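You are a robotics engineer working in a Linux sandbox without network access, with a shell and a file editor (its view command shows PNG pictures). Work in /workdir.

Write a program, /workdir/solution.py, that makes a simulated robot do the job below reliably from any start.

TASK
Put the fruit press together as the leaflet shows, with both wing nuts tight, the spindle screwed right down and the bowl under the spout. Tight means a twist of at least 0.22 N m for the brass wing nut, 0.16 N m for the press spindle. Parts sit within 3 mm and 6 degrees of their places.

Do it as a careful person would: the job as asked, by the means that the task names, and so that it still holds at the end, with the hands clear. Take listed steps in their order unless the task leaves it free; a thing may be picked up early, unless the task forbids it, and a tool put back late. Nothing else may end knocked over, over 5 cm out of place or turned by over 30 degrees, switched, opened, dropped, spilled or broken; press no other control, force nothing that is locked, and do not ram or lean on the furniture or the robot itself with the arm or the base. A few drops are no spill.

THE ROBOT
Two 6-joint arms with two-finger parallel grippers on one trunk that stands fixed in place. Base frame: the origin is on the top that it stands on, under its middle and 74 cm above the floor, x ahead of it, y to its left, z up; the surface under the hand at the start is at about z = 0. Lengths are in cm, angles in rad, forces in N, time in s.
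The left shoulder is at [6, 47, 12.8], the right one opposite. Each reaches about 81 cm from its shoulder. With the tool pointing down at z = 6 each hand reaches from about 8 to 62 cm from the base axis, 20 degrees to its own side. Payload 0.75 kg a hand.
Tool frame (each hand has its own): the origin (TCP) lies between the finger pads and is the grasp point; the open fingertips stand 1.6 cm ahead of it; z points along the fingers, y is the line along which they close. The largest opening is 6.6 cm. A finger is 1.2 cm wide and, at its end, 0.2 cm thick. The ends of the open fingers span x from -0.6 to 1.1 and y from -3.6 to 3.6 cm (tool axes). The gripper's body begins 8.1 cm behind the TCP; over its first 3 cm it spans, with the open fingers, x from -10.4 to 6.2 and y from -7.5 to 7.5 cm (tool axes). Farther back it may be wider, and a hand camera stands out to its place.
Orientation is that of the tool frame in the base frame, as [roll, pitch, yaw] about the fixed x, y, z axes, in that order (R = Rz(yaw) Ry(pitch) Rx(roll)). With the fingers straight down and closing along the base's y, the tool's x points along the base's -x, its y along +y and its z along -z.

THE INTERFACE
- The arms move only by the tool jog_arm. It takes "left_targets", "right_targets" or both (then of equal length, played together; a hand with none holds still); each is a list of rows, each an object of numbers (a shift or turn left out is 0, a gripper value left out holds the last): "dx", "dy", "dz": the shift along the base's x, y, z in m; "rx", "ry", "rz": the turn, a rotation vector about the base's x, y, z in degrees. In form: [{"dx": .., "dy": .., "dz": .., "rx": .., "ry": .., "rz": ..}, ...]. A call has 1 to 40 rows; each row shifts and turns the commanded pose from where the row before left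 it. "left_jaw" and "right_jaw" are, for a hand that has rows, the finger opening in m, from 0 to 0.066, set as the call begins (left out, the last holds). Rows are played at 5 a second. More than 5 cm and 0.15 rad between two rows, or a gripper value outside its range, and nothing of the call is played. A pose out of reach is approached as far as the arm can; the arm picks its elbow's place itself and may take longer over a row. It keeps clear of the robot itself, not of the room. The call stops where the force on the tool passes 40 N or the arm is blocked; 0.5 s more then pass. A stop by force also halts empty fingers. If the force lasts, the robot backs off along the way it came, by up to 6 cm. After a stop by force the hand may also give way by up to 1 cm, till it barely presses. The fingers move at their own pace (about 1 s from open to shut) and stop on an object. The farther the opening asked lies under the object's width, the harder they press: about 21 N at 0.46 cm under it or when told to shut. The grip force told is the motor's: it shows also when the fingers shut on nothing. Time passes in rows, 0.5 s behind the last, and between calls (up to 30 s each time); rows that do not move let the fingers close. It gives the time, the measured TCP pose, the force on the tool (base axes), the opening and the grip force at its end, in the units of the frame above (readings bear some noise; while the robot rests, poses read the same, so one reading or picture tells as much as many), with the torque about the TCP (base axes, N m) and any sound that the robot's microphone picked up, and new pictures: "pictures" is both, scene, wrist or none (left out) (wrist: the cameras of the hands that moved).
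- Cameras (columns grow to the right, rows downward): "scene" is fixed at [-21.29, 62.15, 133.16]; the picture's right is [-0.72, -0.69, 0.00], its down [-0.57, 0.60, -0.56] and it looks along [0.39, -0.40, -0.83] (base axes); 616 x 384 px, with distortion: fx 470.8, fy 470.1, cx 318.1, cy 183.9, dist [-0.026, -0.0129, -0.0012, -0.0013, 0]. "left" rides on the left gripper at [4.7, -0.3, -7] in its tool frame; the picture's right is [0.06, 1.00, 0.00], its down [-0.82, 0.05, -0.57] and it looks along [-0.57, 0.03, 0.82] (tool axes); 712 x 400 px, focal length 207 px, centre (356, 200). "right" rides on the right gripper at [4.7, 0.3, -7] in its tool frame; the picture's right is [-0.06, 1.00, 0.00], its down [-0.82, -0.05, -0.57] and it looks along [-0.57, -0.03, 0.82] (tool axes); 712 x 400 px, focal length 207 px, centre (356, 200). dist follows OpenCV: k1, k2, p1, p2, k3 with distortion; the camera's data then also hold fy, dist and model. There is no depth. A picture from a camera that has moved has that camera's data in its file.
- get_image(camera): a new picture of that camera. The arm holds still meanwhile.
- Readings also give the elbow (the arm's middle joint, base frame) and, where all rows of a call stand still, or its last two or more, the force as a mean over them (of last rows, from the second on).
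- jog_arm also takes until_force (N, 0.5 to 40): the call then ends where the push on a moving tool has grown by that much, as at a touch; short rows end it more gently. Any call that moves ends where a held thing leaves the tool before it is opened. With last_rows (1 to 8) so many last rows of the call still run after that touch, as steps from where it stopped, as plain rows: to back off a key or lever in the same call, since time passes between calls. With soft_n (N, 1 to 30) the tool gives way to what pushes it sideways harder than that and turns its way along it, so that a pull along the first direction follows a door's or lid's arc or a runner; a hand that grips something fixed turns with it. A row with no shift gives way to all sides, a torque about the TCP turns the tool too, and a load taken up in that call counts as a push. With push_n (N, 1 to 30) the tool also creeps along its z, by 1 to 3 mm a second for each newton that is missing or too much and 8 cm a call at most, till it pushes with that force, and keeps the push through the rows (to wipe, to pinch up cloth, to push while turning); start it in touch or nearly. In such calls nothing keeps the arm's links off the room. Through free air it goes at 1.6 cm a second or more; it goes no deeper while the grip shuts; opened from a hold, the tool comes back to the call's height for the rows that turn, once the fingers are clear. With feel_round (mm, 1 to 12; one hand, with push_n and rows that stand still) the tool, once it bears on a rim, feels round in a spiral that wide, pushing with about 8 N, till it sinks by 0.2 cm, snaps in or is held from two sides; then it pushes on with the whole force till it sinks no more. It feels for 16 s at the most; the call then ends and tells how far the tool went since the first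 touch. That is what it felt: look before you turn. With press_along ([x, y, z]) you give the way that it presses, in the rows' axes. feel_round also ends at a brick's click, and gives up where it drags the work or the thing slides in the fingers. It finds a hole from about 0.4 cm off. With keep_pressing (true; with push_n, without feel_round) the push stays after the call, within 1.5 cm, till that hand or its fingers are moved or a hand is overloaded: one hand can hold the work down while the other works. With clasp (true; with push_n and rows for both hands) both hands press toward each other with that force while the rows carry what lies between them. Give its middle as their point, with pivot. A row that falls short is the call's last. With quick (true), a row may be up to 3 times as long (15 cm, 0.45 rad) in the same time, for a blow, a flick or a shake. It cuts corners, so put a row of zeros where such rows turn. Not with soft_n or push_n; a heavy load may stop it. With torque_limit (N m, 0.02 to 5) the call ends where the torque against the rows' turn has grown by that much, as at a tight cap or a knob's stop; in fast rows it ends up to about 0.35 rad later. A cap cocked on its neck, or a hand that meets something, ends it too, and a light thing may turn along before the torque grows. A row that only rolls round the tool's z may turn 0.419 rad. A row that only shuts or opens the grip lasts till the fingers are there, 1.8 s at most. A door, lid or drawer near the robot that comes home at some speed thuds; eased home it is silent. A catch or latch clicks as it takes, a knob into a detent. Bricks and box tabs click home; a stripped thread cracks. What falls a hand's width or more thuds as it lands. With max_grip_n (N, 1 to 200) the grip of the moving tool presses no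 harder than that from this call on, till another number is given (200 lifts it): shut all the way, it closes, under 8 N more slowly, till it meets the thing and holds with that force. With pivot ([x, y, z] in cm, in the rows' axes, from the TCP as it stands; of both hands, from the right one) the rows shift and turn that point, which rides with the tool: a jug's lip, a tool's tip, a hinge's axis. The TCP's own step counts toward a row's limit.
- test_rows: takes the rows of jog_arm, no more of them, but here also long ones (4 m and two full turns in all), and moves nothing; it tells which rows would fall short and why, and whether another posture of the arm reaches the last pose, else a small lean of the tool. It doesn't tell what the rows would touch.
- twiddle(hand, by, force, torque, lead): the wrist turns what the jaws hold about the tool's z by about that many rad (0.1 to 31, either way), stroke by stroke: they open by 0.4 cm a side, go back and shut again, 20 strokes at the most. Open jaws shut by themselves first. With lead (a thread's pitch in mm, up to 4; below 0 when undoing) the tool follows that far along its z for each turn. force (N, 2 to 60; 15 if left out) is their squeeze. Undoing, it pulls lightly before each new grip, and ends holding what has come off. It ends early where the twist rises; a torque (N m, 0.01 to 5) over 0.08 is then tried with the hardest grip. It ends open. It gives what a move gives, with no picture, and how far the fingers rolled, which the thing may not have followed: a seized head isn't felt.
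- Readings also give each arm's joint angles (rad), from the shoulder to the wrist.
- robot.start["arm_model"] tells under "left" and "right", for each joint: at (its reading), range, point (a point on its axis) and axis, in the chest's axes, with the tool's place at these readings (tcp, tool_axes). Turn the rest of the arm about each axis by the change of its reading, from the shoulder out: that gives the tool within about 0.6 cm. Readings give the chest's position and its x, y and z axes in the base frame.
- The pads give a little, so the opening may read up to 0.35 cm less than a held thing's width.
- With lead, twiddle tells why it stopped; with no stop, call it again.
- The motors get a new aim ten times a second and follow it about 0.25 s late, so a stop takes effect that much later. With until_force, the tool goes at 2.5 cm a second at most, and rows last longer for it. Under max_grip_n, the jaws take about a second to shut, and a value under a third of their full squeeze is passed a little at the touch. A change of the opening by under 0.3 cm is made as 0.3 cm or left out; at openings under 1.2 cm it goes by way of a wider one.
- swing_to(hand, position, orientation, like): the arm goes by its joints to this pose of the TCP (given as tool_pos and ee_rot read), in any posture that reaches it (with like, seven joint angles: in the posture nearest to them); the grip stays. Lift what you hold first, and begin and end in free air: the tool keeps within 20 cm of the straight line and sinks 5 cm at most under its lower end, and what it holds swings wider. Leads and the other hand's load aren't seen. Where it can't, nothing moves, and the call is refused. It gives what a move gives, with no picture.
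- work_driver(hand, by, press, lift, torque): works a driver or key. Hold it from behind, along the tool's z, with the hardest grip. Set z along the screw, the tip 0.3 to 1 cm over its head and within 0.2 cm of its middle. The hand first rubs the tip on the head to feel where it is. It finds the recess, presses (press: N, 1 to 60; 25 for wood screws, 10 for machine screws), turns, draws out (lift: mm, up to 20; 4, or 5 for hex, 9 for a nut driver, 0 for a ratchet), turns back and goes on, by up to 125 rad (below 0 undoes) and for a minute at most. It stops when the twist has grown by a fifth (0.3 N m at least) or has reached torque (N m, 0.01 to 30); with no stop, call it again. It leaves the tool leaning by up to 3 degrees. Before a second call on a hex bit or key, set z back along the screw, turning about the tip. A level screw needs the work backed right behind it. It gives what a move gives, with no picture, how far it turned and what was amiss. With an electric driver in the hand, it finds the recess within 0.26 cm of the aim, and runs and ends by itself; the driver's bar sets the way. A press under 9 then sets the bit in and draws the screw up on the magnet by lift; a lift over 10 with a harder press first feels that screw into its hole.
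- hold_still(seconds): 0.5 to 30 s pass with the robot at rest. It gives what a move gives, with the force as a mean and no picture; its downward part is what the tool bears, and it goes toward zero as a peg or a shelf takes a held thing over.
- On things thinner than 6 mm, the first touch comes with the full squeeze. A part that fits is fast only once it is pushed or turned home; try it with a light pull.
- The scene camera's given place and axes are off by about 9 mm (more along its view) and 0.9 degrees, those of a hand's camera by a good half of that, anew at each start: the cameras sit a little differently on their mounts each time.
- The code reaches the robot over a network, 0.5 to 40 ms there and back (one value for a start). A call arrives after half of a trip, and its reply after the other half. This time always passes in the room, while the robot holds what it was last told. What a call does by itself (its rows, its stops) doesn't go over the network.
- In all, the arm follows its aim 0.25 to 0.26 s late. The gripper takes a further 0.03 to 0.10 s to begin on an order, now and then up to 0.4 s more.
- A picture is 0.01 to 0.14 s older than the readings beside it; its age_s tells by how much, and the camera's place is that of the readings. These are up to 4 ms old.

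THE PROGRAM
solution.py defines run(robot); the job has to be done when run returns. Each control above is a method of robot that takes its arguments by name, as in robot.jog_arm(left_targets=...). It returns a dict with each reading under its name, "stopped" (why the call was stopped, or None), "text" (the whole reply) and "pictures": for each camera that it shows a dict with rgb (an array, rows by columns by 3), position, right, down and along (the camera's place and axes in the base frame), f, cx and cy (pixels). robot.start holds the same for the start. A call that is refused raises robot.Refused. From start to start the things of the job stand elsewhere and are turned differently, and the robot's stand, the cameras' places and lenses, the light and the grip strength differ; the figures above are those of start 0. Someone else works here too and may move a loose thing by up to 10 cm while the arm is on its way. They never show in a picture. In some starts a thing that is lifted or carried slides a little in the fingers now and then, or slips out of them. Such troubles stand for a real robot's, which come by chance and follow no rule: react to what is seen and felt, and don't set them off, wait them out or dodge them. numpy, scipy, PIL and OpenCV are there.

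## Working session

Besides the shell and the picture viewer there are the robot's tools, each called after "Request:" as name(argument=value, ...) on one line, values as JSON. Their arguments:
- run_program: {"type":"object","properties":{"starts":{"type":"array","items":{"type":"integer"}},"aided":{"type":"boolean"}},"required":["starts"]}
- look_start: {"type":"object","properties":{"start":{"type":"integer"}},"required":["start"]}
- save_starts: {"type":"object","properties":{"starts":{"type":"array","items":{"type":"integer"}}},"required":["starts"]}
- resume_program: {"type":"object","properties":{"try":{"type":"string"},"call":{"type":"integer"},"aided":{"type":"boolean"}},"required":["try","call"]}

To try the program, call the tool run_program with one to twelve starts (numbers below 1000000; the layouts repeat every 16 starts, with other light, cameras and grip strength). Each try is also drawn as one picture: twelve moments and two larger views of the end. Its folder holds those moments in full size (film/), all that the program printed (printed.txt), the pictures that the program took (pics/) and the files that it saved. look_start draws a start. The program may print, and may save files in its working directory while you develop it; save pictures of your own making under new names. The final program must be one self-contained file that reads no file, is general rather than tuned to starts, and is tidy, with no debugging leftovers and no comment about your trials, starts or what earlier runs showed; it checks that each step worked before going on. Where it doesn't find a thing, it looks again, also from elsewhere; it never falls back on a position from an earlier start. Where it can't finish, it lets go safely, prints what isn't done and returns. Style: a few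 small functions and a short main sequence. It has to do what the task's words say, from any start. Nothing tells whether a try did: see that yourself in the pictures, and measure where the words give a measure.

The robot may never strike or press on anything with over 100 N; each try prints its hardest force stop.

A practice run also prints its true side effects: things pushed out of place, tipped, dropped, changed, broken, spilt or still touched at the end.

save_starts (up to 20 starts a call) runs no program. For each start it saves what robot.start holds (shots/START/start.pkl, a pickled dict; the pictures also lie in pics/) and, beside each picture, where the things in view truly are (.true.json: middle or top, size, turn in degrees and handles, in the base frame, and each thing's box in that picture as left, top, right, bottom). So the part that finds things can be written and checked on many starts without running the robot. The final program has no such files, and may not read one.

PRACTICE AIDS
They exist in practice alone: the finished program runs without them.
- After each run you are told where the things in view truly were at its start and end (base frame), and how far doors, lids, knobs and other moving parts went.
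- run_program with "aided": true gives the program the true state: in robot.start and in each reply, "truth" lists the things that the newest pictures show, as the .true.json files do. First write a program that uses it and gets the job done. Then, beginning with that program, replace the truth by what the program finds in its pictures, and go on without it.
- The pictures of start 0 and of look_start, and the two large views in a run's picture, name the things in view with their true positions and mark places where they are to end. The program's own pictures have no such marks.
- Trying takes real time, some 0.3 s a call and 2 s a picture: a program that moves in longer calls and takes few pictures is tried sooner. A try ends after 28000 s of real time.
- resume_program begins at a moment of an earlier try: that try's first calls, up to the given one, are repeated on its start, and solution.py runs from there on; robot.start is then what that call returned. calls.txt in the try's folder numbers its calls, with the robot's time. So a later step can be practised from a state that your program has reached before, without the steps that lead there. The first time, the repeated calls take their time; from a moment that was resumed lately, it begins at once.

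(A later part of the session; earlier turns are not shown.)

```bash
cd /workdir; cat dev/parts.py dev/arm.py
```

```text
from eye import *

# ---------------------------------------------------------------- the parts, each standing on its own origin

BOARD, FLOOR, POCKET_TOP, POCKET_RING = 1.32, 6.4, 7.76, 6.81
POST, SHOULDER, STUD_TOP, MAT = 11.81, 16.51, 19.24, -12.78
OCTAGON = 1 / np.cos(np.pi / 8)


def press_solids():
    s = box(26.33, 27.76, 0, BOARD, BROWN, at(-3.255))
    s += rod(3.03, 3.03, 1.2, BOARD + 0.02, WOOD, at(MAT), n=32, rims=(0, 1))
    s += ring(8.69, 9.22, FLOOR, 7.4, RED, n=32, rims=(0, 1)) + rod(9.19, 9.22, 5.55, FLOOR, RED, n=32, rims=(1, 0))
    s += box(2.71, 2.18, 5.65, 5.9, RED, at(-10.245))
    for side in (-1, 1):
        for k in range(8):
            pocket = at(yaw=22.5 + 45 * k) @ at(POCKET_RING)
            s += box(0.38, 3.35, FLOOR, POCKET_TOP, RED, pocket @ at(side * 0.88))
            s += box(1.28, 0.38, FLOOR, POCKET_TOP, RED, pocket @ at(0, side * 2.42))
        post = at(0, side * POST)
        s += rod(0.8, 0.8, 3, SHOULDER, STEEL, post) + rod(0.36, 0.36, SHOULDER, STUD_TOP, STEEL, post, 16, rims=(0, 1))
        s += rod(1.35, 1.47, BOARD, 2, RED, post, rims=(1, 0)) + rod(1.47, 0.95, 2, 3, RED, post, rims=(0, 0))
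        s += box(2, 2.5, 6.2, 6.44, RED, at(0, side * 10.15)) + box(2.71, 0.35, 5.9, 6.94, RED, at(-10.245, side * 1.01))
        for x in (-15.03, 8.52):
            s += rod(0.47, 0.47, 1.2, 1.54, STEEL, at(x, side * 12.49), 12, rims=(0, 1), seams=False)
    return s


def bore(r, z0, z1, stuff, T=None, n=12):
    return rod(r, r, z0, z1 + 0.01, stuff, T, n, hollow=True, rims=(0, 1), seams=False)


def both(make):
    return make(np.eye(4)) + make(turn('z', 180))


WING = np.array([[0.86, 0.21], [2.23, 1.09], [2.23, 2.08], [1.41, 2.08], [0.86, 1.19]])
SLOTS = [at(x, y, 0.6) for x in (-6, -2, 2, 6) for y in (-3.3, 3.3)]
SOLIDS = dict(
    press=press_solids(),
    grid=box(10.6, 1.4, 0.77, 1.6, WOOD) + both(lambda T: box(7.14, 1.4, 0.77, 1.6, WOOD, T @ at(0, 3.49))
                                                + box(1.18, 8.8, 0, 0.77, WOOD, T @ at(2.45))),
    plate=rod(5.8, 5.8, 0, 1.17, WOOD, n=40) + rod(1.57, 1.57, 1.17, 3.8, RED),
    block=box(4.6, 4.6, 0, 2.4, BROWN),
    stave=box(1.2, 4.4, 0, 8, WOOD),
    hoop=ring(6.7 * OCTAGON, 7.85 * OCTAGON, 1.2, 1.7, BLACK, 8, 22.5, smooth=False)
    + ring(7.5 * OCTAGON, 7.85 * OCTAGON, 0, 1.2, BLACK, 8, 22.5, smooth=False, rims=(1, 0)),
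    beam=box(27, 3, 0, 1.35, RED) + rod(1.45, 1.45, 1.35, 2.2, BRASS) + bore(0.89, 1.35, 2.2, BRASS, n=24)
    + both(lambda T: bore(0.46, 0, 1.35, RED, T @ at(POST))),
    nut=rod(0.92, 0.92, 0, 1.17, BRASS, n=20) + bore(0.43, 0, 1.17, BRASS)
    + both(lambda T: solid(np.c_[WING, [-0.25] * 5], np.c_[WING, [0.25] * 5], BRASS, T @ turn('x', 90))),
    spindle=rod(0.6, 0.6, 0, 5.09, STEEL, n=16, rims=(1, 0)) + rod(1.07, 1.07, 5.09, 7.2, STEEL)
    + rod(0.57, 0.57, -4.2, 4.2, BLACK, at(z=6.31) @ turn('y', 90), 16),
    bowl=rod(2.03, 2.63, 0, 0.87, CLAY, rims=(1, 0)) + rod(2.63, 2.77, 0.87, 1.98, CLAY, rims=(0, 0))
    + rod(2.77, 2.8, 1.98, 3.3, CLAY, rims=(0, 1)) + rod(2.51, 2.51, 3, 3.31, STEEL, rims=(0, 1), seams=False),
    rack=box(17, 13.25, 0, 2.2, WOOD),
    stand=box(6, 6, 0, 3, WOOD) + box(1.6, 1.6, 0, 3.01, WOOD, hollow=True, rims=(0, 1), seams=False))
SOLIDS['leaflet'] = sum((box(18 - k / 2, 43, 0, k + 1, STEEL, at(9 + k / 4)) for k in range(27)), [])
SOLIDS['page'] = box(0.05, 42, 0, 29.7, STEEL, turn('y', 27))
SOLIDS['mast'] = rod(5, 5, 0, 150, BLACK, n=12) + both(lambda T: rod(9, 9, 0, 16, BLACK, at(4) @ T @ at(0, 47), 12))
SOLIDS['sheet'] = box(18, 42, 0, 0.3, STEEL, at(9))
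SOLIDS['staves'] = SOLIDS['rack'] + sum((box(1.2, 4.4, 1.6, 8, WOOD, T) for T in SLOTS), [])
SHAPES = {name: Shape(solids) for name, solids in SOLIDS.items()}
TABLE = (Shape(box(400, 400, -1, 0, GREEN)), np.eye(4))


def seats(period, x=0.0, y=0.0, z=0.0, yaw=0.0):
    return [at(x, y, z, yaw + turned) for turned in range(0, 360, period)]


PLACES = dict(  # in the order of the leaflet: for each part its like poses in the press's frame
    grid=[seats(180, z=FLOOR, yaw=90)], plate=[seats(15, z=8)], block=[seats(90, z=11.8)],
    stave=[[at(yaw=22.5 + 45 * k) @ T for T in seats(180, POCKET_RING, z=FLOOR)] for k in range(8)],
    hoop=[seats(45, z=13.2, yaw=22.5)], beam=[seats(180, z=SHOULDER, yaw=90)],
    nut=[seats(15, y=side * POST, z=18.65) for side in (-1, 1)], spindle=[seats(15, z=18)],
    bowl=[seats(15, MAT, z=BOARD)])

FINGER_TIP = np.array([[0.85, 0.02, 1.54], [0.85, 0.06, 1.54], [-0.29, 0.06, 1.54], [-0.29, 0.02, 1.54]])
FINGER_ROOT = np.array([[1.84, 0.42, -3], [1.84, 1.83, -3], [-1.77, 1.88, -3], [-1.77, 0.42, -3]])


def fingers(width):
    sections = [[((s + [0, width / 2, 0]) * [1, side, 1])[::side] for s in (FINGER_ROOT, FINGER_TIP)] for side in (1, -1)]
    return Shape(sum((solid(root, tip, BLACK, rims=(0, 1)) for root, tip in sections), []))


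class Thing:
    def __init__(self, kind, T):
        self.kind, self.shape, self.T = kind, SHAPES[kind], T
        self.placed = False

    @property
    def body(self):
        return self.shape, self.T

    @property
    def middle(self):
        return put(self.T, (self.shape.corners.min(0) + self.shape.corners.max(0)) / 2)

    def covers(self, p):
        """Whether a point lies over or under this thing's bulk."""
        hull = cv2.convexHull(put(self.T, self.shape.corners)[:, :2].astype(np.float32))
        return cv2.pointPolygonTest(hull, (float(p[0]), float(p[1])), True) > -0.4
import copy
from parts import *

# ---------------------------------------------------------------- the arms

DOWN = pose(R=np.diag([-1.0, 1, -1]))
UPPER, CRANK = np.hypot(5.955, 30), np.arctan2(5.955, 30)
FORE, HAND, REACH = 30.0, 19.97, 59.7
LOW, HIGH = np.array([-2.9, -1.3, 0.3, -2.4, 0.2, -2.95]), np.array([2.9, 1.17, 2.75, 2.4, 2.14, 2.95])
BAND = np.radians([0.28, 0.5, 0.45, 0.1, 0.06, 0.3])
CAL_SIGMA = np.r_[np.radians([0.7, 0.8, 0.8, 3.5, 3.5, 3.5]), 0.3, 0.3, 0.5, [0.006] * 3, 1, 1, 1, 0.01, 0.01]


def spin(axis, a):
    """Turns about y (1) or z (2) by an array of angles."""
    T = np.tile(np.eye(4), np.shape(a) + (1, 1))
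    i, j = (axis + 1) % 3, (axis + 2) % 3
    T[..., i, i] = T[..., j, j] = np.cos(a)
    T[..., j, i], T[..., i, j] = np.sin(a), -np.sin(a)
    return T


def aimed(p, yaw, tilt=0.0):
    """The tool at p with its camera facing yaw, the fingers leaning that way by tilt."""
    return at(*p, yaw) @ turn('y', -tilt) @ DOWN


def links(shoulder, q):
    """The frames of the upper arm, the forearm and the tool."""
    q = np.moveaxis(q, -1, 0)
    upper = pose(shoulder) @ spin(2, q[0]) @ spin(1, q[1])
    fore = upper @ at(5.955, 0, 30) @ spin(1, q[2])
    return upper, fore, fore @ at(z=FORE) @ spin(2, q[3]) @ spin(1, q[4]) @ spin(2, q[5]) @ at(z=HAND)


def joints(shoulder, T):
    """The joint angles for tool poses; the arm is straight where they lie too far."""
    w = np.moveaxis(T[..., :3, 3] - HAND * T[..., :3, 2] - shoulder, -1, 0)
    out = np.hypot(w[0], w[1])
    bend = np.arccos(np.clip((out ** 2 + w[2] ** 2 - UPPER ** 2 - FORE ** 2) / (2 * UPPER * FORE), -1, 1))
    waist = np.arctan2(w[1], w[0])
    lift = np.arctan2(out, w[2]) - np.arctan2(FORE * np.sin(bend), UPPER + FORE * np.cos(bend))
    M = spin(1, -lift - bend) @ spin(2, -waist) @ T
    return np.stack([waist, lift - CRANK, bend + CRANK, np.arctan2(M[..., 1, 2], M[..., 0, 2]),
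                     np.arccos(np.clip(M[..., 2, 2], -1, 1)), np.arctan2(M[..., 2, 1], -M[..., 2, 0])], -1)


def span(q):
    return np.sqrt(UPPER ** 2 + FORE ** 2 + 2 * UPPER * FORE * np.cos(q[..., 2] - CRANK))


def reachable(q, spare=0.0):
    return (q > LOW).all(-1) & (q < HIGH).all(-1) & (span(q) < REACH - spare)


class Mishap(Exception):
    """Something went otherwise than planned."""


class Link:
    """The robot with its newest reply."""

    def __init__(self, robot):
        self.robot, self.reply = robot, robot.start

    def call(self, control, **arguments):
        self.reply = getattr(self.robot, control)(**arguments)
        return self.reply


class Arm:
    """One arm. Its readings are corrected by cal: joint offsets, camera mount, base shift and sag."""

    def __init__(self, link, name):
        start = link.reply
        self.link, self.name, self.side = link, name, 1 if name == 'left' else -1
        self.shoulder = np.add(start['chest position'], start['arm_model'][name]['point'][1])
        self.mount = inv(self.reading()) @ View(start['pictures'][name]).T
        self.cal, self.slack = np.zeros(len(CAL_SIGMA)), np.zeros(6)
        self.aim = pose(self.reading()[:3, 3]) @ DOWN
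        self.held, self.grasp, self.greens = None, None, []

    def reading(self):
        turned = Rotation.from_euler('xyz', self.link.reply[self.name + '_ee_rot'])
        return pose(self.link.reply[self.name + '_tool_pos'], turned.as_matrix())

    @property
    def q(self):
        return joints(self.shoulder, self.reading())

    @property
    def width(self):
        return self.link.reply[self.name + '_gripper_width']

    @property
    def tool(self):
        return self.place(self.q)

    def error(self, q, cal):
        fore = np.sin(q[..., 1] + q[..., 2])
        sag = np.zeros(q.shape)
        sag[..., 1], sag[..., 2] = cal[15] * (np.sin(q[..., 1] + CRANK) + 0.7 * fore - 1), cal[16] * (fore - 1)
        return cal[:6] + sag

    def place(self, q, cal=None):
        """Where the tool truly is at these joint readings."""
        cal = self.cal if cal is None else cal
        return links(self.shoulder + cal[12:15], q + self.error(q, cal))[2]

    def camera(self, q, cal=None):
        cal = self.cal if cal is None else cal
        return self.place(q, cal) @ self.mount @ nudge(cal[6:12])

    def solve(self, T):
        """The joint readings at which the tool is truly at T."""
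        q = joints(self.shoulder + self.cal[12:15], T)
        return q - self.error(q, self.cal)

    def look(self):
        self.play([], pictures='wrist')
        return self.view()

    def view(self):
        """The picture of the newest reply."""
        view = View(self.link.reply['pictures'][self.name])
        view.arm, view.q, view.width = self, self.q, self.width
        tint = view.tints()[::4, ::4]
        table = (abs(tint[..., 0] + tint[..., 1] + 0.35) < 0.1) & (abs(tint[..., 0] + 0.11) < 0.17) & (tint[..., 2] > 4)
        if table.sum() > 500:
            self.greens.append(np.median(tint[table], 0))
        view.paint(np.median(self.greens or [(-0.11, -0.25, 4.9)], 0))
        self.mask(view)
        return view

    def mask(self, view):
        """Blind a view where the fingers show."""
        view.T, blind = self.mount @ nudge(self.cal[6:12]), np.zeros_like(view.blind)
        bulge = np.array([[x, y, z] for x, z in ((1.9, -3), (-2.4, -5.3), (-2.6, -6.8)) for y in (0.5, 14)])
        for side in (-1, 1):
            for section in (FINGER_TIP, bulge):
                uv = view.pixels((np.r_[FINGER_ROOT, section] + [0, view.width / 2, 0]) * [1, side, 1])
                cv2.fillConvexPoly(blind, cv2.convexHull(np.rint(uv).astype(np.int32)), 1)
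        view.T, view.blind = self.camera(view.q), cv2.dilate(blind, np.ones((7, 7), np.uint8))

    def play(self, path, hold=1, jaw=None, **options):
        """Run through joint readings, one a row, leading each joint by its friction's dead band."""
        slack, run, aims = self.slack, np.zeros(6), [self.q + self.slack]
        droop = np.clip(joints(self.shoulder, self.aim) - aims[0], -0.08, 0.08)
        for q, last in zip(path, [self.q, *path]):
            slack = np.clip(slack + 25 * (q - last), -BAND, BAND)
            run = np.where(run * (q - last) < 0, 0, run) + q - last
            aims.append(q + slack)
        poses = links(self.shoulder, np.array(aims) + droop)[2]
        rows = []
        for a, b in zip(poses, poses[1:]):
            shift, turned = b[:3, 3] - a[:3, 3], step_of(b @ inv(a))[3:]
            n = int(max(np.linalg.norm(shift) / 4.9, np.linalg.norm(turned) / 0.148)) + 1
            rows += [dict(zip(('dx', 'dy', 'dz', 'rx', 'ry', 'rz'),
                              np.r_[shift / 100 / n, np.degrees(turned) / n].tolist()))] * n
        rows += [{}] * hold
        if jaw is not None:
            options[self.name + '_jaw'] = float(np.clip(jaw, 0, 6.6)) / 100
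        for k in range(0, len(rows), 40):
            if self.link.call('jog_arm', **{self.name + '_targets': rows[k:k + 40]}, **options)['stopped']:
                self.slack, self.aim = slack, links(self.shoulder, self.q + slack + droop)[2]
                return self.link.reply['stopped']
        self.slack = np.where(abs(run) > 1.5 * BAND, slack, np.clip(aims[-1] - self.q, -BAND, BAND))
        self.aim = poses[-1]

    def spaced(self, way, pace):
        """Points along a way in joint space, one a row, with a gentle start and end."""
        way = np.array(way)
        fine = np.vstack([np.linspace(a, b, 12, endpoint=False) for a, b in zip(way, way[1:])] + [way[-1:]])
        T = links(self.shoulder, fine)[2]
        turned = Rotation.from_matrix(T[1:, :3, :3] @ T[:-1, :3, :3].transpose(0, 2, 1)).magnitude()
        length = np.r_[0, np.maximum(np.linalg.norm(np.diff(T[:, :3, 3], axis=0), axis=1) / pace,
                                     turned / min(0.13, 0.05 * pace)).cumsum()]
        n = int(length[-1]) + 1
        steps = np.minimum(1, 0.4 * np.minimum(np.arange(n + 2) + 1, n + 2 - np.arange(n + 2))) if n > 2 else np.ones(n)
        marks = steps.cumsum() / steps.sum() * length[-1]
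        return np.array([np.interp(marks, length, column) for column in fine.T]).T

    def sweep(self, way, pace=4.0, **options):
        return self.play(self.spaced([self.q, *way], pace), **options)

    def line(self, T, start=None):
        """The joint readings along a straight line to T."""
        start = self.tool if start is None else start
        shift, turned = T[:3, 3] - start[:3, 3], step_of(T @ inv(start))[3:]
        n = int(max(np.linalg.norm(shift) / 0.7, np.linalg.norm(turned) / 0.08)) + 1
        return self.solve(np.array([pose(start[:3, 3] + s * shift, nudge(np.r_[0, 0, 0, s * turned])[:3, :3]
                                         @ start[:3, :3]) for s in np.linspace(0, 1, n + 1)[1:]]))

    def slide(self, T, pace=1.0, **options):
        return self.sweep(self.line(T), pace, **options)

    def settle(self, T, point=(0, 0, 1.2), within=0.05, tries=4, lever=3):
        """Creep till a point of the tool is where T has it, sparing joints that would have to turn round."""
        def miss(q):
            now = self.place(q)
            return np.r_[(put(T, point) - put(now, point)) * [1, 1, 0.3], step_of(T @ inv(now))[3:] * [3, 3, lever]]

        for _ in range(tries):
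            q, wish = self.q, self.solve(T) - self.q
            if np.linalg.norm(miss(q)[:3]) < within and abs(wish).max() < 0.012:
                break
            free = (wish * self.slack > 0) | (abs(wish) > BAND)
            free[3:5] = True
            slopes = np.array([miss(q) - miss(q + 1e-4 * e) for e in np.eye(6)[free]]).T / 1e-4
            step = np.zeros(6)
            step[free] = np.linalg.solve(slopes.T @ slopes + np.eye(free.sum()), slopes.T @ miss(q))
            self.play([q + step * ((step * self.slack > 0) | (abs(wish) > BAND) | (BAND < 0.002))], hold=2)
        return np.linalg.norm(miss(self.q)[:3])
```

```bash
cd /workdir; cat dev/sight.py dev/plan.py
```

```text
from arm import *
from scipy.optimize import least_squares

# ---------------------------------------------------------------- finding things


class Chart:
    """What views show of level planes over a window of the table, as seen from above."""

    def __init__(self, views, xs, ys, cell=0.3):
        self.views, self.cell, self.layers = views, cell, {}
        self.xy = np.moveaxis(np.mgrid[xs[0]:xs[1]:cell, ys[0]:ys[1]:cell], 0, -1)

    def layer(self, z):
        """The mean and the highest chances of each stuff at height z, and how well it was seen."""
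        if z not in self.layers:
            pts = np.dstack([self.xy, np.full(self.xy.shape[:2], z)]).reshape(-1, 3)
            total, top, seen = np.zeros((len(pts), 9), np.float32), np.zeros((len(pts), 9), np.float32), np.zeros(len(pts))
            for view in self.views:
                uv, far = view.pixels(pts), np.linalg.norm(pts - view.T[:3, 3], axis=1)
                k = np.nonzero(view.shows(uv) & (far < 2.6 * (view.T[2, 3] - z)))[0]
                chance, weight = view.chance(uv[k]), (view.T[2, 3] - z) ** 2 * (6 / far[k]) ** 4
                total[k] += chance * weight[:, None]
                top[k], seen[k] = np.maximum(top[k], chance), seen[k] + weight
            mean = (total + 0.003) / (seen[:, None] + 0.01)
            self.layers[z] = [a.reshape(*self.xy.shape[:2], -1).astype(np.float32) for a in (mean, top, seen)]
        return self.layers[z]

    def stencil(self, shape, rest):
        """The heights and stuffs of a thing's upper faces, and a margin round it."""
        n = int((np.linalg.norm(put(rest, shape.corners)[:, :2], axis=1).max() + 2) / self.cell)
        xy = np.mgrid[-n:n + 1, -n:n + 1].reshape(2, -1).T * self.cell
        eye, rays = np.array([0, 0, 800.0]), unit(np.c_[xy, np.full(len(xy), -800)])
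        far, stuff = shape.cast(put(inv(rest), eye), rays @ rest[:3, :3])
        z, stuff = np.rint(800 + far * rays[:, 2] - 0.3).reshape(2 * n + 1, -1) + 0.3, stuff.reshape(2 * n + 1, -1)
        gap = cv2.distanceTransform((stuff == ANY).astype(np.uint8), cv2.DIST_L2, 3) * self.cell
        patches = [(h, s, (z == h) & (stuff == s)) for h, s in set(zip(z[stuff > 0], stuff[stuff > 0]))]
        return patches, (gap > 0.4) & (gap < 1.6)

    def search(self, shape, rest, yaws, count=3, around=(GREEN,), ground=0.0):
        """The likeliest poses of a thing that lies as in rest, with their scores."""
        patches, margin = self.stencil(shape, rest)
        shares = np.sqrt([p[2].sum() for p in patches])
        free = self.layer(ground)[1][..., around].max(-1)
        best, heading = np.zeros(free.shape), np.zeros(free.shape)
        for yaw in yaws:
            M = cv2.getRotationMatrix2D((len(margin) // 2,) * 2, yaw, 1)

            def cover(image, patch):
                patch = cv2.warpAffine(patch.astype(np.float32), M, margin.shape)
                return cv2.filter2D(image, -1, patch / patch.sum(), borderType=cv2.BORDER_CONSTANT)

            own = sum(share * np.sqrt(abs(cover(self.layer(z)[0][..., stuff], patch)))
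                      for share, (z, stuff, patch) in zip(shares / shares.sum(), patches))
            score = own ** 2 * (0.15 + 0.85 * cover(free, margin) ** 2)
            heading, best = np.where(score > best, yaw, heading), np.maximum(score, best)
        found = []
        for _ in range(count):
            i = np.unravel_index(best.argmax(), best.shape)
            found.append((best[i], at(*self.xy[i], 0, heading[i]) @ rest))
            best[np.linalg.norm(self.xy - self.xy[i], axis=2) < 3] = 0
        return found


def on_table(T, x):
    """T shifted over the table and turned about its upright."""
    return pose(T[:3, 3] + [x[0], x[1], 0], spin(2, x[2])[:3, :3] @ T[:3, :3])


def finger_terms(views, cals):
    terms = []
    for view in views:
        if not hasattr(view, 'bare'):
            view.bare, view.fingers = copy.copy(view), fingers(view.width)
            view.bare.blind = np.zeros_like(view.blind)
        terms.append((view.bare, view.arm.mount @ nudge(cals[view.arm][6:12]), view.fingers, np.eye(4), ()))
    return terms


def fit_mount(arm, views):
    """Find how the camera sits on the gripper from the outlines of the fingers."""
    def terms(x):
        return finger_terms(views, {arm: np.r_[np.zeros(6), x]})

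    arm.cal[6:12], tally = adjust(terms, arm.cal[6:12], CAL_SIGMA[6:12], (24, 16, 10, 6, 4, 3))
    for view in views:
        arm.mask(view)
    return tally[:, 1].sum() / tally[:, 0].sum()


def find_press(arms, views):
    """The rough pose of the press, and the arms' joint offsets that make all views agree on it."""
    marks = np.array([[0, 0, 7], [MAT, 0, BOARD], [-5, POST, BOARD], [-5, -POST, BOARD]])
    sights = []
    for view in views:
        chart = Chart([view], (5, 80), (-50, 50), 0.6)
        score, T = chart.search(SHAPES['press'], np.eye(4), range(-60, 61, 5), 1, (GREEN, RED))[0]
        uv = view.pixels(put(T, marks))
        if view.shows(uv[:2]).all() and view.chance(uv[:2], [RED, WOOD]).min() > 0.3:
            sights.append((view, uv, T, score))
    if any(sum(s[0].arm is arm for s in sights) < 1 for arm in arms):
        return None
    start = np.median([[*T[:2, 3], np.radians(yaw_of(T))] for _, _, T, _ in sights], 0)

    def misses(x):
        out = [(x[3:] / np.tile(CAL_SIGMA[:6], 2))]
        for view, uv, _, score in sights:
            k = 3 + 6 * arms.index(view.arm)
            view.T = view.arm.camera(view.q, np.r_[x[k:k + 6], view.arm.cal[6:]])
            out.append((view.pixels(put(on_table(np.eye(4), x), marks)) - uv).ravel() / 6)
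        return np.concatenate(out)

    x = least_squares(misses, np.r_[start, np.zeros(12)], loss='soft_l1', x_scale='jac').x
    for k, arm in enumerate(arms):
        arm.cal[:6] = x[3 + 6 * k:9 + 6 * k]
    return on_table(np.eye(4), x)


def calibrate(arms, views, things, reaches):
    """Fit the arms' errors and the places of things to all views at once."""
    n = len(CAL_SIGMA)
    pairs = [(view, k) for view in views for k, thing in enumerate(things)
             if np.linalg.norm(thing.T[:3, 3] - view.T[:3, 3]) < 55]
    hands = [view for arm in arms for view in [v for v in views if v.arm is arm][:4]]

    def terms(x):
        cals = {arm: x[k * n:(k + 1) * n] for k, arm in enumerate(arms)}
        bodies = [(thing.shape, on_table(thing.T, d)) for thing, d in zip(things, x[2 * n:].reshape(-1, 3))]
        cameras = {view: view.arm.camera(view.q, cals[view.arm]) for view in views}
        return [(view, cameras[view], *bodies[k], [TABLE, *bodies[:k], *bodies[k + 1:]])
                for view, k in pairs] + finger_terms(hands, cals)

    x = np.concatenate([arm.cal for arm in arms] + [np.zeros(3 * len(things))])
    x, tally = adjust(terms, x, np.r_[CAL_SIGMA, CAL_SIGMA, np.tile([3, 3, 0.2], len(things))], reaches)
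    for k, arm in enumerate(arms):
        arm.cal = x[k * n:(k + 1) * n]
    for view in views:
        view.arm.mask(view)
    for thing, d in zip(things, x[2 * n:].reshape(-1, 3)):
        thing.T = on_table(thing.T, d)
    return tally[:len(pairs), 1].sum() / tally[:len(pairs), 0].sum()


def fit(views, shape, T, sigma, others=(), pivot=None, reaches=(8, 5, 3, 3)):
    """A pose refined within sigma (along and about the axes of pivot), and the share of its edges that were seen."""
    pivot = pose(put(T, shape.corners.mean(0))) if pivot is None else pivot
    cameras, rest = [view.T for view in views], inv(pivot) @ T

    def terms(x):
        return [(view, camera, shape, pivot @ nudge(x) @ rest, [TABLE, *others]) for view, camera in zip(views, cameras)]

    x, tally = adjust(terms, np.zeros(6), sigma, reaches)
    return pivot @ nudge(x) @ rest, tally[:, 1].sum() / (tally[:, 0].sum() + 3)


def nearest(views, p, count=4):
    seeing = [view for view in views if view.shows(view.pixels(p), 8)]
    return sorted(seeing, key=lambda view: np.linalg.norm(view.T[:3, 3] - p))[:count]


UPRIGHT, LYING = np.eye(4), at(-4, 0, 0.6) @ turn('y', 84.7) @ turn('z', 90)
RESTS = dict(  # how each thing may rest, the turn after which it looks the same, and the step of the search
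    staves=[(UPRIGHT, 180, 5)], stave=[(UPRIGHT, 180, 10)],
    stand=[(UPRIGHT, 90, 10)], grid=[(UPRIGHT, 180, 10)], plate=[(UPRIGHT, 1, 1)],
    block=[(UPRIGHT, 90, 10)], hoop=[(UPRIGHT, 45, 5)], beam=[(UPRIGHT, 180, 3)], nut=[(UPRIGHT, 180, 15)],
    bowl=[(UPRIGHT, 1, 1)], spindle=[(LYING, 360, 10), (UPRIGHT, 180, 10)])
ON_TABLE = (1, 1, 0.001, 0.0001, 0.0001, 0.2)


def find(kind, chart, known):
    """The best sighting of a thing that isn't among the known ones, or None."""
    best, merit = None, 0.1
    others = [thing.body for thing in known]
    for rest, period, step in RESTS[kind]:
        around = (GREEN, WOOD) if kind == 'spindle' else (GREEN,)
        for score, T in chart.search(SHAPES[kind], rest, range(0, period, step), 6, around):
            thing = Thing(kind, T)
            if any(k.covers(thing.middle) for k in known if k.kind != 'stand'):
                continue
            sigma = (1, 1, 0.001, 0.03, 0.03, 0.2) if kind == 'spindle' else ON_TABLE
            thing.T, support = fit(nearest(chart.views, thing.middle), thing.shape, T, sigma, others)
            if support > 0.36 and score * support ** 2 > merit:
                best, merit = thing, score * support ** 2
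    return best


def table_extent(views):
    """The spans of the green table top in x and y."""
    chart = Chart(views, (-10, 95), (-95, 95), 0.6)
    green = cv2.erode((chart.layer(0.0)[1][..., GREEN] > 0.95).astype(np.uint8), np.ones((7, 7), np.uint8))
    xy = chart.xy[(green.sum(1) > 20)[:, None] & (green.sum(0) > 12)]
    return np.c_[xy.min(0) - 1.8, xy.max(0) + 1.8]


def find_leaflet(chart):
    """The pose of the leaflet's foot."""
    T = chart.search(SHAPES['sheet'], UPRIGHT, range(-30, 31, 2), 1)[0][1]
    views = nearest(chart.views, T[:3, 3], 5)
    fits = [fit(views, SHAPES['page'], T @ at(0, y), (1.5, 3, 0.001, 0.0001, 0.03, 0.06), pivot=T @ at(0, y),
                reaches=(20, 12, 6, 3)) for y in range(-12, 13, 4)]
    T = max(fits, key=lambda found: found[1])[0]
    return at(*T[:2, 3], 0, yaw_of(T))
import itertools
from collections import namedtuple
from sight import *
from scipy.sparse.csgraph import dijkstra

# ---------------------------------------------------------------- keeping clear


class Room:
    """A map of heights that tells how near a point comes to anything."""
    CELL, CORNER = 0.2, np.array([-20.0, -100.0])
    STEPS = np.array([0, 1, 2, 4, 6, 9, 13, 18, 25, 35])

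    def __init__(self, bodies, extent):
        height = np.zeros((600, 1000), np.float32)
        for corners in sorted((put(T, s['corners']) for shape, T in bodies for s in shape.solids),
                              key=lambda c: c[:, 2].max()):
            ji = np.rint((corners[:, :2] - self.CORNER)[:, ::-1] / self.CELL * 16).astype(np.int32)
            cv2.fillConvexPoly(height, cv2.convexHull(ji), float(corners[:, 2].max()), shift=4)
        back, right = ((np.array([extent[0, 1] + 0.5, extent[1, 0] - 4]) - self.CORNER) / self.CELL).astype(int)
        height[back:], height[:, :max(right, 0)] = 200, 200
        layers = [height]
        for grow in np.diff(self.STEPS):
            layers.append(cv2.dilate(layers[-1], cv2.getStructuringElement(cv2.MORPH_ELLIPSE, (2 * grow + 1,) * 2)))
        self.layers = np.stack(layers, -1)

    def gap(self, pts):
        ij = np.clip(np.rint((pts[..., :2] - self.CORNER) / self.CELL).astype(int), 0, [599, 999])
        above = pts[..., 2:].astype(np.float32) - self.layers[ij[..., 0], ij[..., 1]]
        return np.minimum(above, (self.STEPS * self.CELL + 0.05).astype(np.float32)).max(-1)


def lattice(xs, ys, zs, step):
    """Points on the faces of a box."""
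    axes = [np.linspace(*s, int(np.ceil(abs(s[1] - s[0]) / step)) + 1) for s in (xs, ys, zs)]
    pts = np.stack(np.meshgrid(*axes), -1).reshape(-1, 3)
    return pts[((pts == pts.min(0)) | (pts == pts.max(0))).any(1)]


def finger_points(width):
    rim = [np.r_[s, (s + np.roll(s, 1, 0))[::2] / 2] for s in (FINGER_TIP, FINGER_ROOT)]
    pts = np.vstack([rim[0] + share * (rim[1] - rim[0]) for share in (0, 0.1, 0.22, 0.36, 0.52, 0.72, 1)])
    pts = pts + [0, width / 2, 0]
    return np.r_[pts, pts * [1, -1, 1]]


def gripper_points(width):
    roots = lattice((-2.3, 3), (width / 2 + 0.6, width / 2 + 3.2), (-4.8, -7.5), 2.7)
    return np.r_[roots, roots * [1, -1, 1], lattice((-3.4, 6), (-7.4, 7.4), (-8.3, -11.5), 2.5),
                 lattice((-10.8, -4), (-2.7, 2.7), (-9.7, -14.5), 2.8), lattice((-3.5, 3.5), (-3.5, 3.5), (-14, -21), 3.6)]


def part_points(shape):
    ends = shape.edges[shape.edges[:, 12] > 0, :6]
    pts = np.vstack([shape.corners] + [np.linspace(e[:3], e[3:], int(np.linalg.norm(e[3:] - e[:3]) / 0.8) + 2) for e in ends])
    return pts[np.unique(np.rint(pts / 0.9), axis=0, return_index=True)[1]]


def clearance(room, arm, q, width, load=None):
    """How near the fingers, and the rest with what they hold, come to the room at these joint readings."""
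    _, fore, tool = links(arm.shoulder + arm.cal[12:15], q + arm.error(q, arm.cal))

    def gap(T, pts):
        return room.gap(np.einsum('nij,kj->nki', T[:, :3, :3], pts) + T[:, None, :3, 3]).min(1)

    rest = np.minimum(gap(tool, gripper_points(width)) - 0.6, gap(fore, np.c_[np.zeros((6, 2)), 6 * np.arange(6)]) - 4)
    tips = gap(tool, finger_points(width))
    return np.minimum(tips, rest) if load is None else np.minimum(np.minimum(tips, rest), gap(tool, load))


def route(room, arm, goal, width, load):
    """A roomy way to the goal: joint readings, and the least clearance of each leg. None if there is none."""
    ends = np.array([arm.q, goal])
    nodes = [ends]
    for T in arm.place(ends):
        home = np.r_[unit((arm.shoulder - T[:3, 3])[:2]), 0]
        aside = np.cross(home, [0, 0, 1])
        shifts = [[0, 0, up] + back * home for up, back in ((2, 0), (5, 0), (10, 0), (4, 3), (9, 4), (14, 9), (20, 16))]
        shifts += [-d * T[:3, 2] for d in (3, 7, 13)] + [[0, 0, 2] + 3 * d for d in (aside, -aside, home, -home)]
        nodes.append(arm.solve(np.array([pose(shift) @ T for shift in shifts])))
    nodes.append([[waist, -0.15, 1.45, 0, 1.5, roll] for waist, roll in ends[:, [0, 5]]])
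    nodes = np.vstack(nodes)
    free = clearance(room, arm, nodes, width, load)
    nodes = nodes[(np.arange(len(nodes)) < 2) | reachable(nodes) & (free > 0.3)]
    length = np.linalg.norm((nodes[:, None] - nodes) * [45, 45, 35, 15, 20, 10], axis=2) + 1.5
    cost, least = length.copy(), {}
    while True:
        before = dijkstra(cost, indices=0, return_predecessors=True)[1]
        way = [1]
        while way[0] > 0:
            way.insert(0, before[way[0]])
        if way[0] < 0:
            return None
        legs = list(zip(way, way[1:]))
        if all(leg in least for leg in legs):
            return [(nodes[b], least[a, b]) for a, b in legs]
        for a, b in set(legs) - set(least):
            gaps = clearance(room, arm, np.linspace(nodes[a], nodes[b], int(length[a, b] / 0.8) + 3), width, load)
            floor = min([0.3] + [free[k] - 0.1 for k in (a, b) if k < 2])
            least[a, b] = least[b, a] = gaps.min()
            crowding = 1 + 12 * np.mean(np.clip(1 - gaps / 3, 0, 1) ** 2)
            cost[a, b] = cost[b, a] = length[a, b] * crowding if gaps.min() > floor else np.inf


# ---------------------------------------------------------------- choosing how to take a part

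PAD = np.array([0.28, 0, 1.15])
TILTS = (-8, 0, 8, 16, 24, 32, 40, 48, 56)
Grip = namedtuple('Grip', 'T width opening cost')


def grips(low, yaws, width, opening, turns=(0,), tilts=TILTS, cost=0.0, rest=UPRIGHT, best=6):
    """Tool poses in a part's frame that bring the fingertips down to the point low, the part lying as in rest."""
    found = []
    for turned, yaw, tilt in itertools.product(turns, yaws, tilts):
        p = np.add(low, [0, 0, 0.39 * np.cos(np.radians(tilt)) + 0.57 * abs(np.sin(np.radians(tilt)))])
        T = at(yaw=turned) @ inv(rest) @ aimed(p, yaw, tilt) @ pose(-PAD)
        found.append(Grip(T, width, opening, cost + ((tilt - best) / 25) ** 2))
    return found


GRIPS = dict(
    grid=grips((0, 0, 0.35), (0, 180), 1.4, 3.2),
    plate=grips((0, 0, 1.8), range(0, 360, 15), 3.14, 5.4),
    block=grips((0, 0, 0.5), range(0, 360, 90), 4.6, 6.4),
    stave=grips((0, 0, 6), (90, 270), 1.2, 2.6) + grips((0, 1.1, 6), (90, 270), 1.2, 2.6, (0, 180), cost=0.7)
    + grips((0, 0, 6.3), (0, 180), 4.4, 5.2, cost=1.5),
    hoop=grips((7.28, 0, 0.8), (90, 270), 1.15, 2.8, range(0, 360, 45), TILTS[:4]),
    beam=grips((0, 0, 0.3), (0, 180), 3, 4.8) + grips((3, 0, 0.3), (0, 180), 3, 4.8, (0, 180), cost=1.5),
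    nut=grips((0, 0, 0.25), (0, 180), 1.84, 3.4),
    spindle=grips((0, 0, 5.3), (0, 180), 2.14, 3.8)
    + grips((-0.9, 0, 0.22), (180,), 1.2, 2.4, (0, 180), (-8, 0, 10, 20, 28, 36), 0, LYING, 28)
    + grips((-0.9, 0, 0.22), (0,), 1.2, 2.4, (0, 180), (8, 0, -10, -20, -28, -36), 0.5, LYING, -28)
    + sum((grips((2.28, y, 0.5), (90, 270), 1.14, 2.6, (0, 180), (-10, 5, 20), 4, LYING) for y in (-2.2, 2.2)), []),
    bowl=grips((0, 0, 1.4), range(0, 360, 15), 5.5, 6.6))
LIFT = dict(grid=2, plate=2, block=1.5, stave=3, hoop=2, beam=3.3, nut=1.2, spindle=1.5, bowl=0.5)
BACK = 2.8


def effort(room, arm, kind, poses, chosen):
    """What it costs to hold a part at each pose (rows) by each chosen grip (columns); inf where it can't be done."""
    cost = np.full((len(poses), len(chosen)), np.inf)
    for k, grip in enumerate(chosen):
        tools = np.array(poses) @ grip.T
        q = arm.solve(np.stack([tools, at(z=LIFT[kind]) @ tools, tools @ at(z=-BACK)]))
        ok = reachable(q, 0.3).all(0) & (tools[:, 2, 2] < 0.05)
        if ok.any():
            q = q[:, ok]
            gap = [clearance(room, arm, row, grip.opening) for row in q]
            strain = np.clip(span(q).max(0) - REACH + 3, 0, 3) ** 2 / 6 + np.clip(abs(q[0, :, 5]) - 1.9, 0, 1)
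            crowding = 2 * np.clip(1 - np.minimum(gap[1], gap[2]) / 1.5, 0, 1) ** 2
            cost[ok, k] = np.where(np.min(gap, 0) > 0.1, strain + crowding, np.inf)
    return cost


def stopovers(room, shape, rest, yaws):
    """Poses on the table in front of the robot in which a thing can be set down with room round it."""
    free = cv2.distanceTransform((room.layers[..., 0] <= 0).astype(np.uint8), cv2.DIST_L2, 5) * room.CELL
    spots, pts, found = np.mgrid[12:50:1.5, -39:40:1.5].reshape(2, -1).T, part_points(shape), []
    for yaw in yaws:
        i, j = np.rint((spots[:, None] + put(at(yaw=yaw) @ rest, pts)[:, :2] - room.CORNER) / room.CELL).astype(int).T
        gap = free[i, j].min(0)
        merit = [np.minimum(gap, 7) - 0.12 * np.hypot(*((spots - (22, y)) * (1, 2)).T) for y in (0, -15, 15, -30, 30)]
        best = {np.where(gap > 1.5, m, -99).argmax() for m in merit}
        found += [at(*spots[k], 0, yaw) @ rest for k in best if gap[k] > 1.5]
    return found


def hops(room, arms, thing, goals, stops):
    """The cheapest way to one of the goals, by way of stops: its cost and its first arm, grip and pose's index."""
    poses, chosen = [thing.T, *goals, *stops], GRIPS[thing.kind]
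    cost = np.hstack([effort(room, arm, thing.kind, poses, chosen) for arm in arms])
    extra = np.tile([grip.cost for grip in chosen], len(arms)) + 4
    total, before = dijkstra([(row + cost + extra).min(1) for row in cost], indices=0, return_predecessors=True)
    k = 1 + total[1:1 + len(goals)].argmin()
    best = total[k]
    while before[k] > 0:
        k = before[k]
    option = (cost[0] + cost[k] + extra).argmin()
    return best, arms[option // len(chosen)], chosen[option % len(chosen)], k - 1
```

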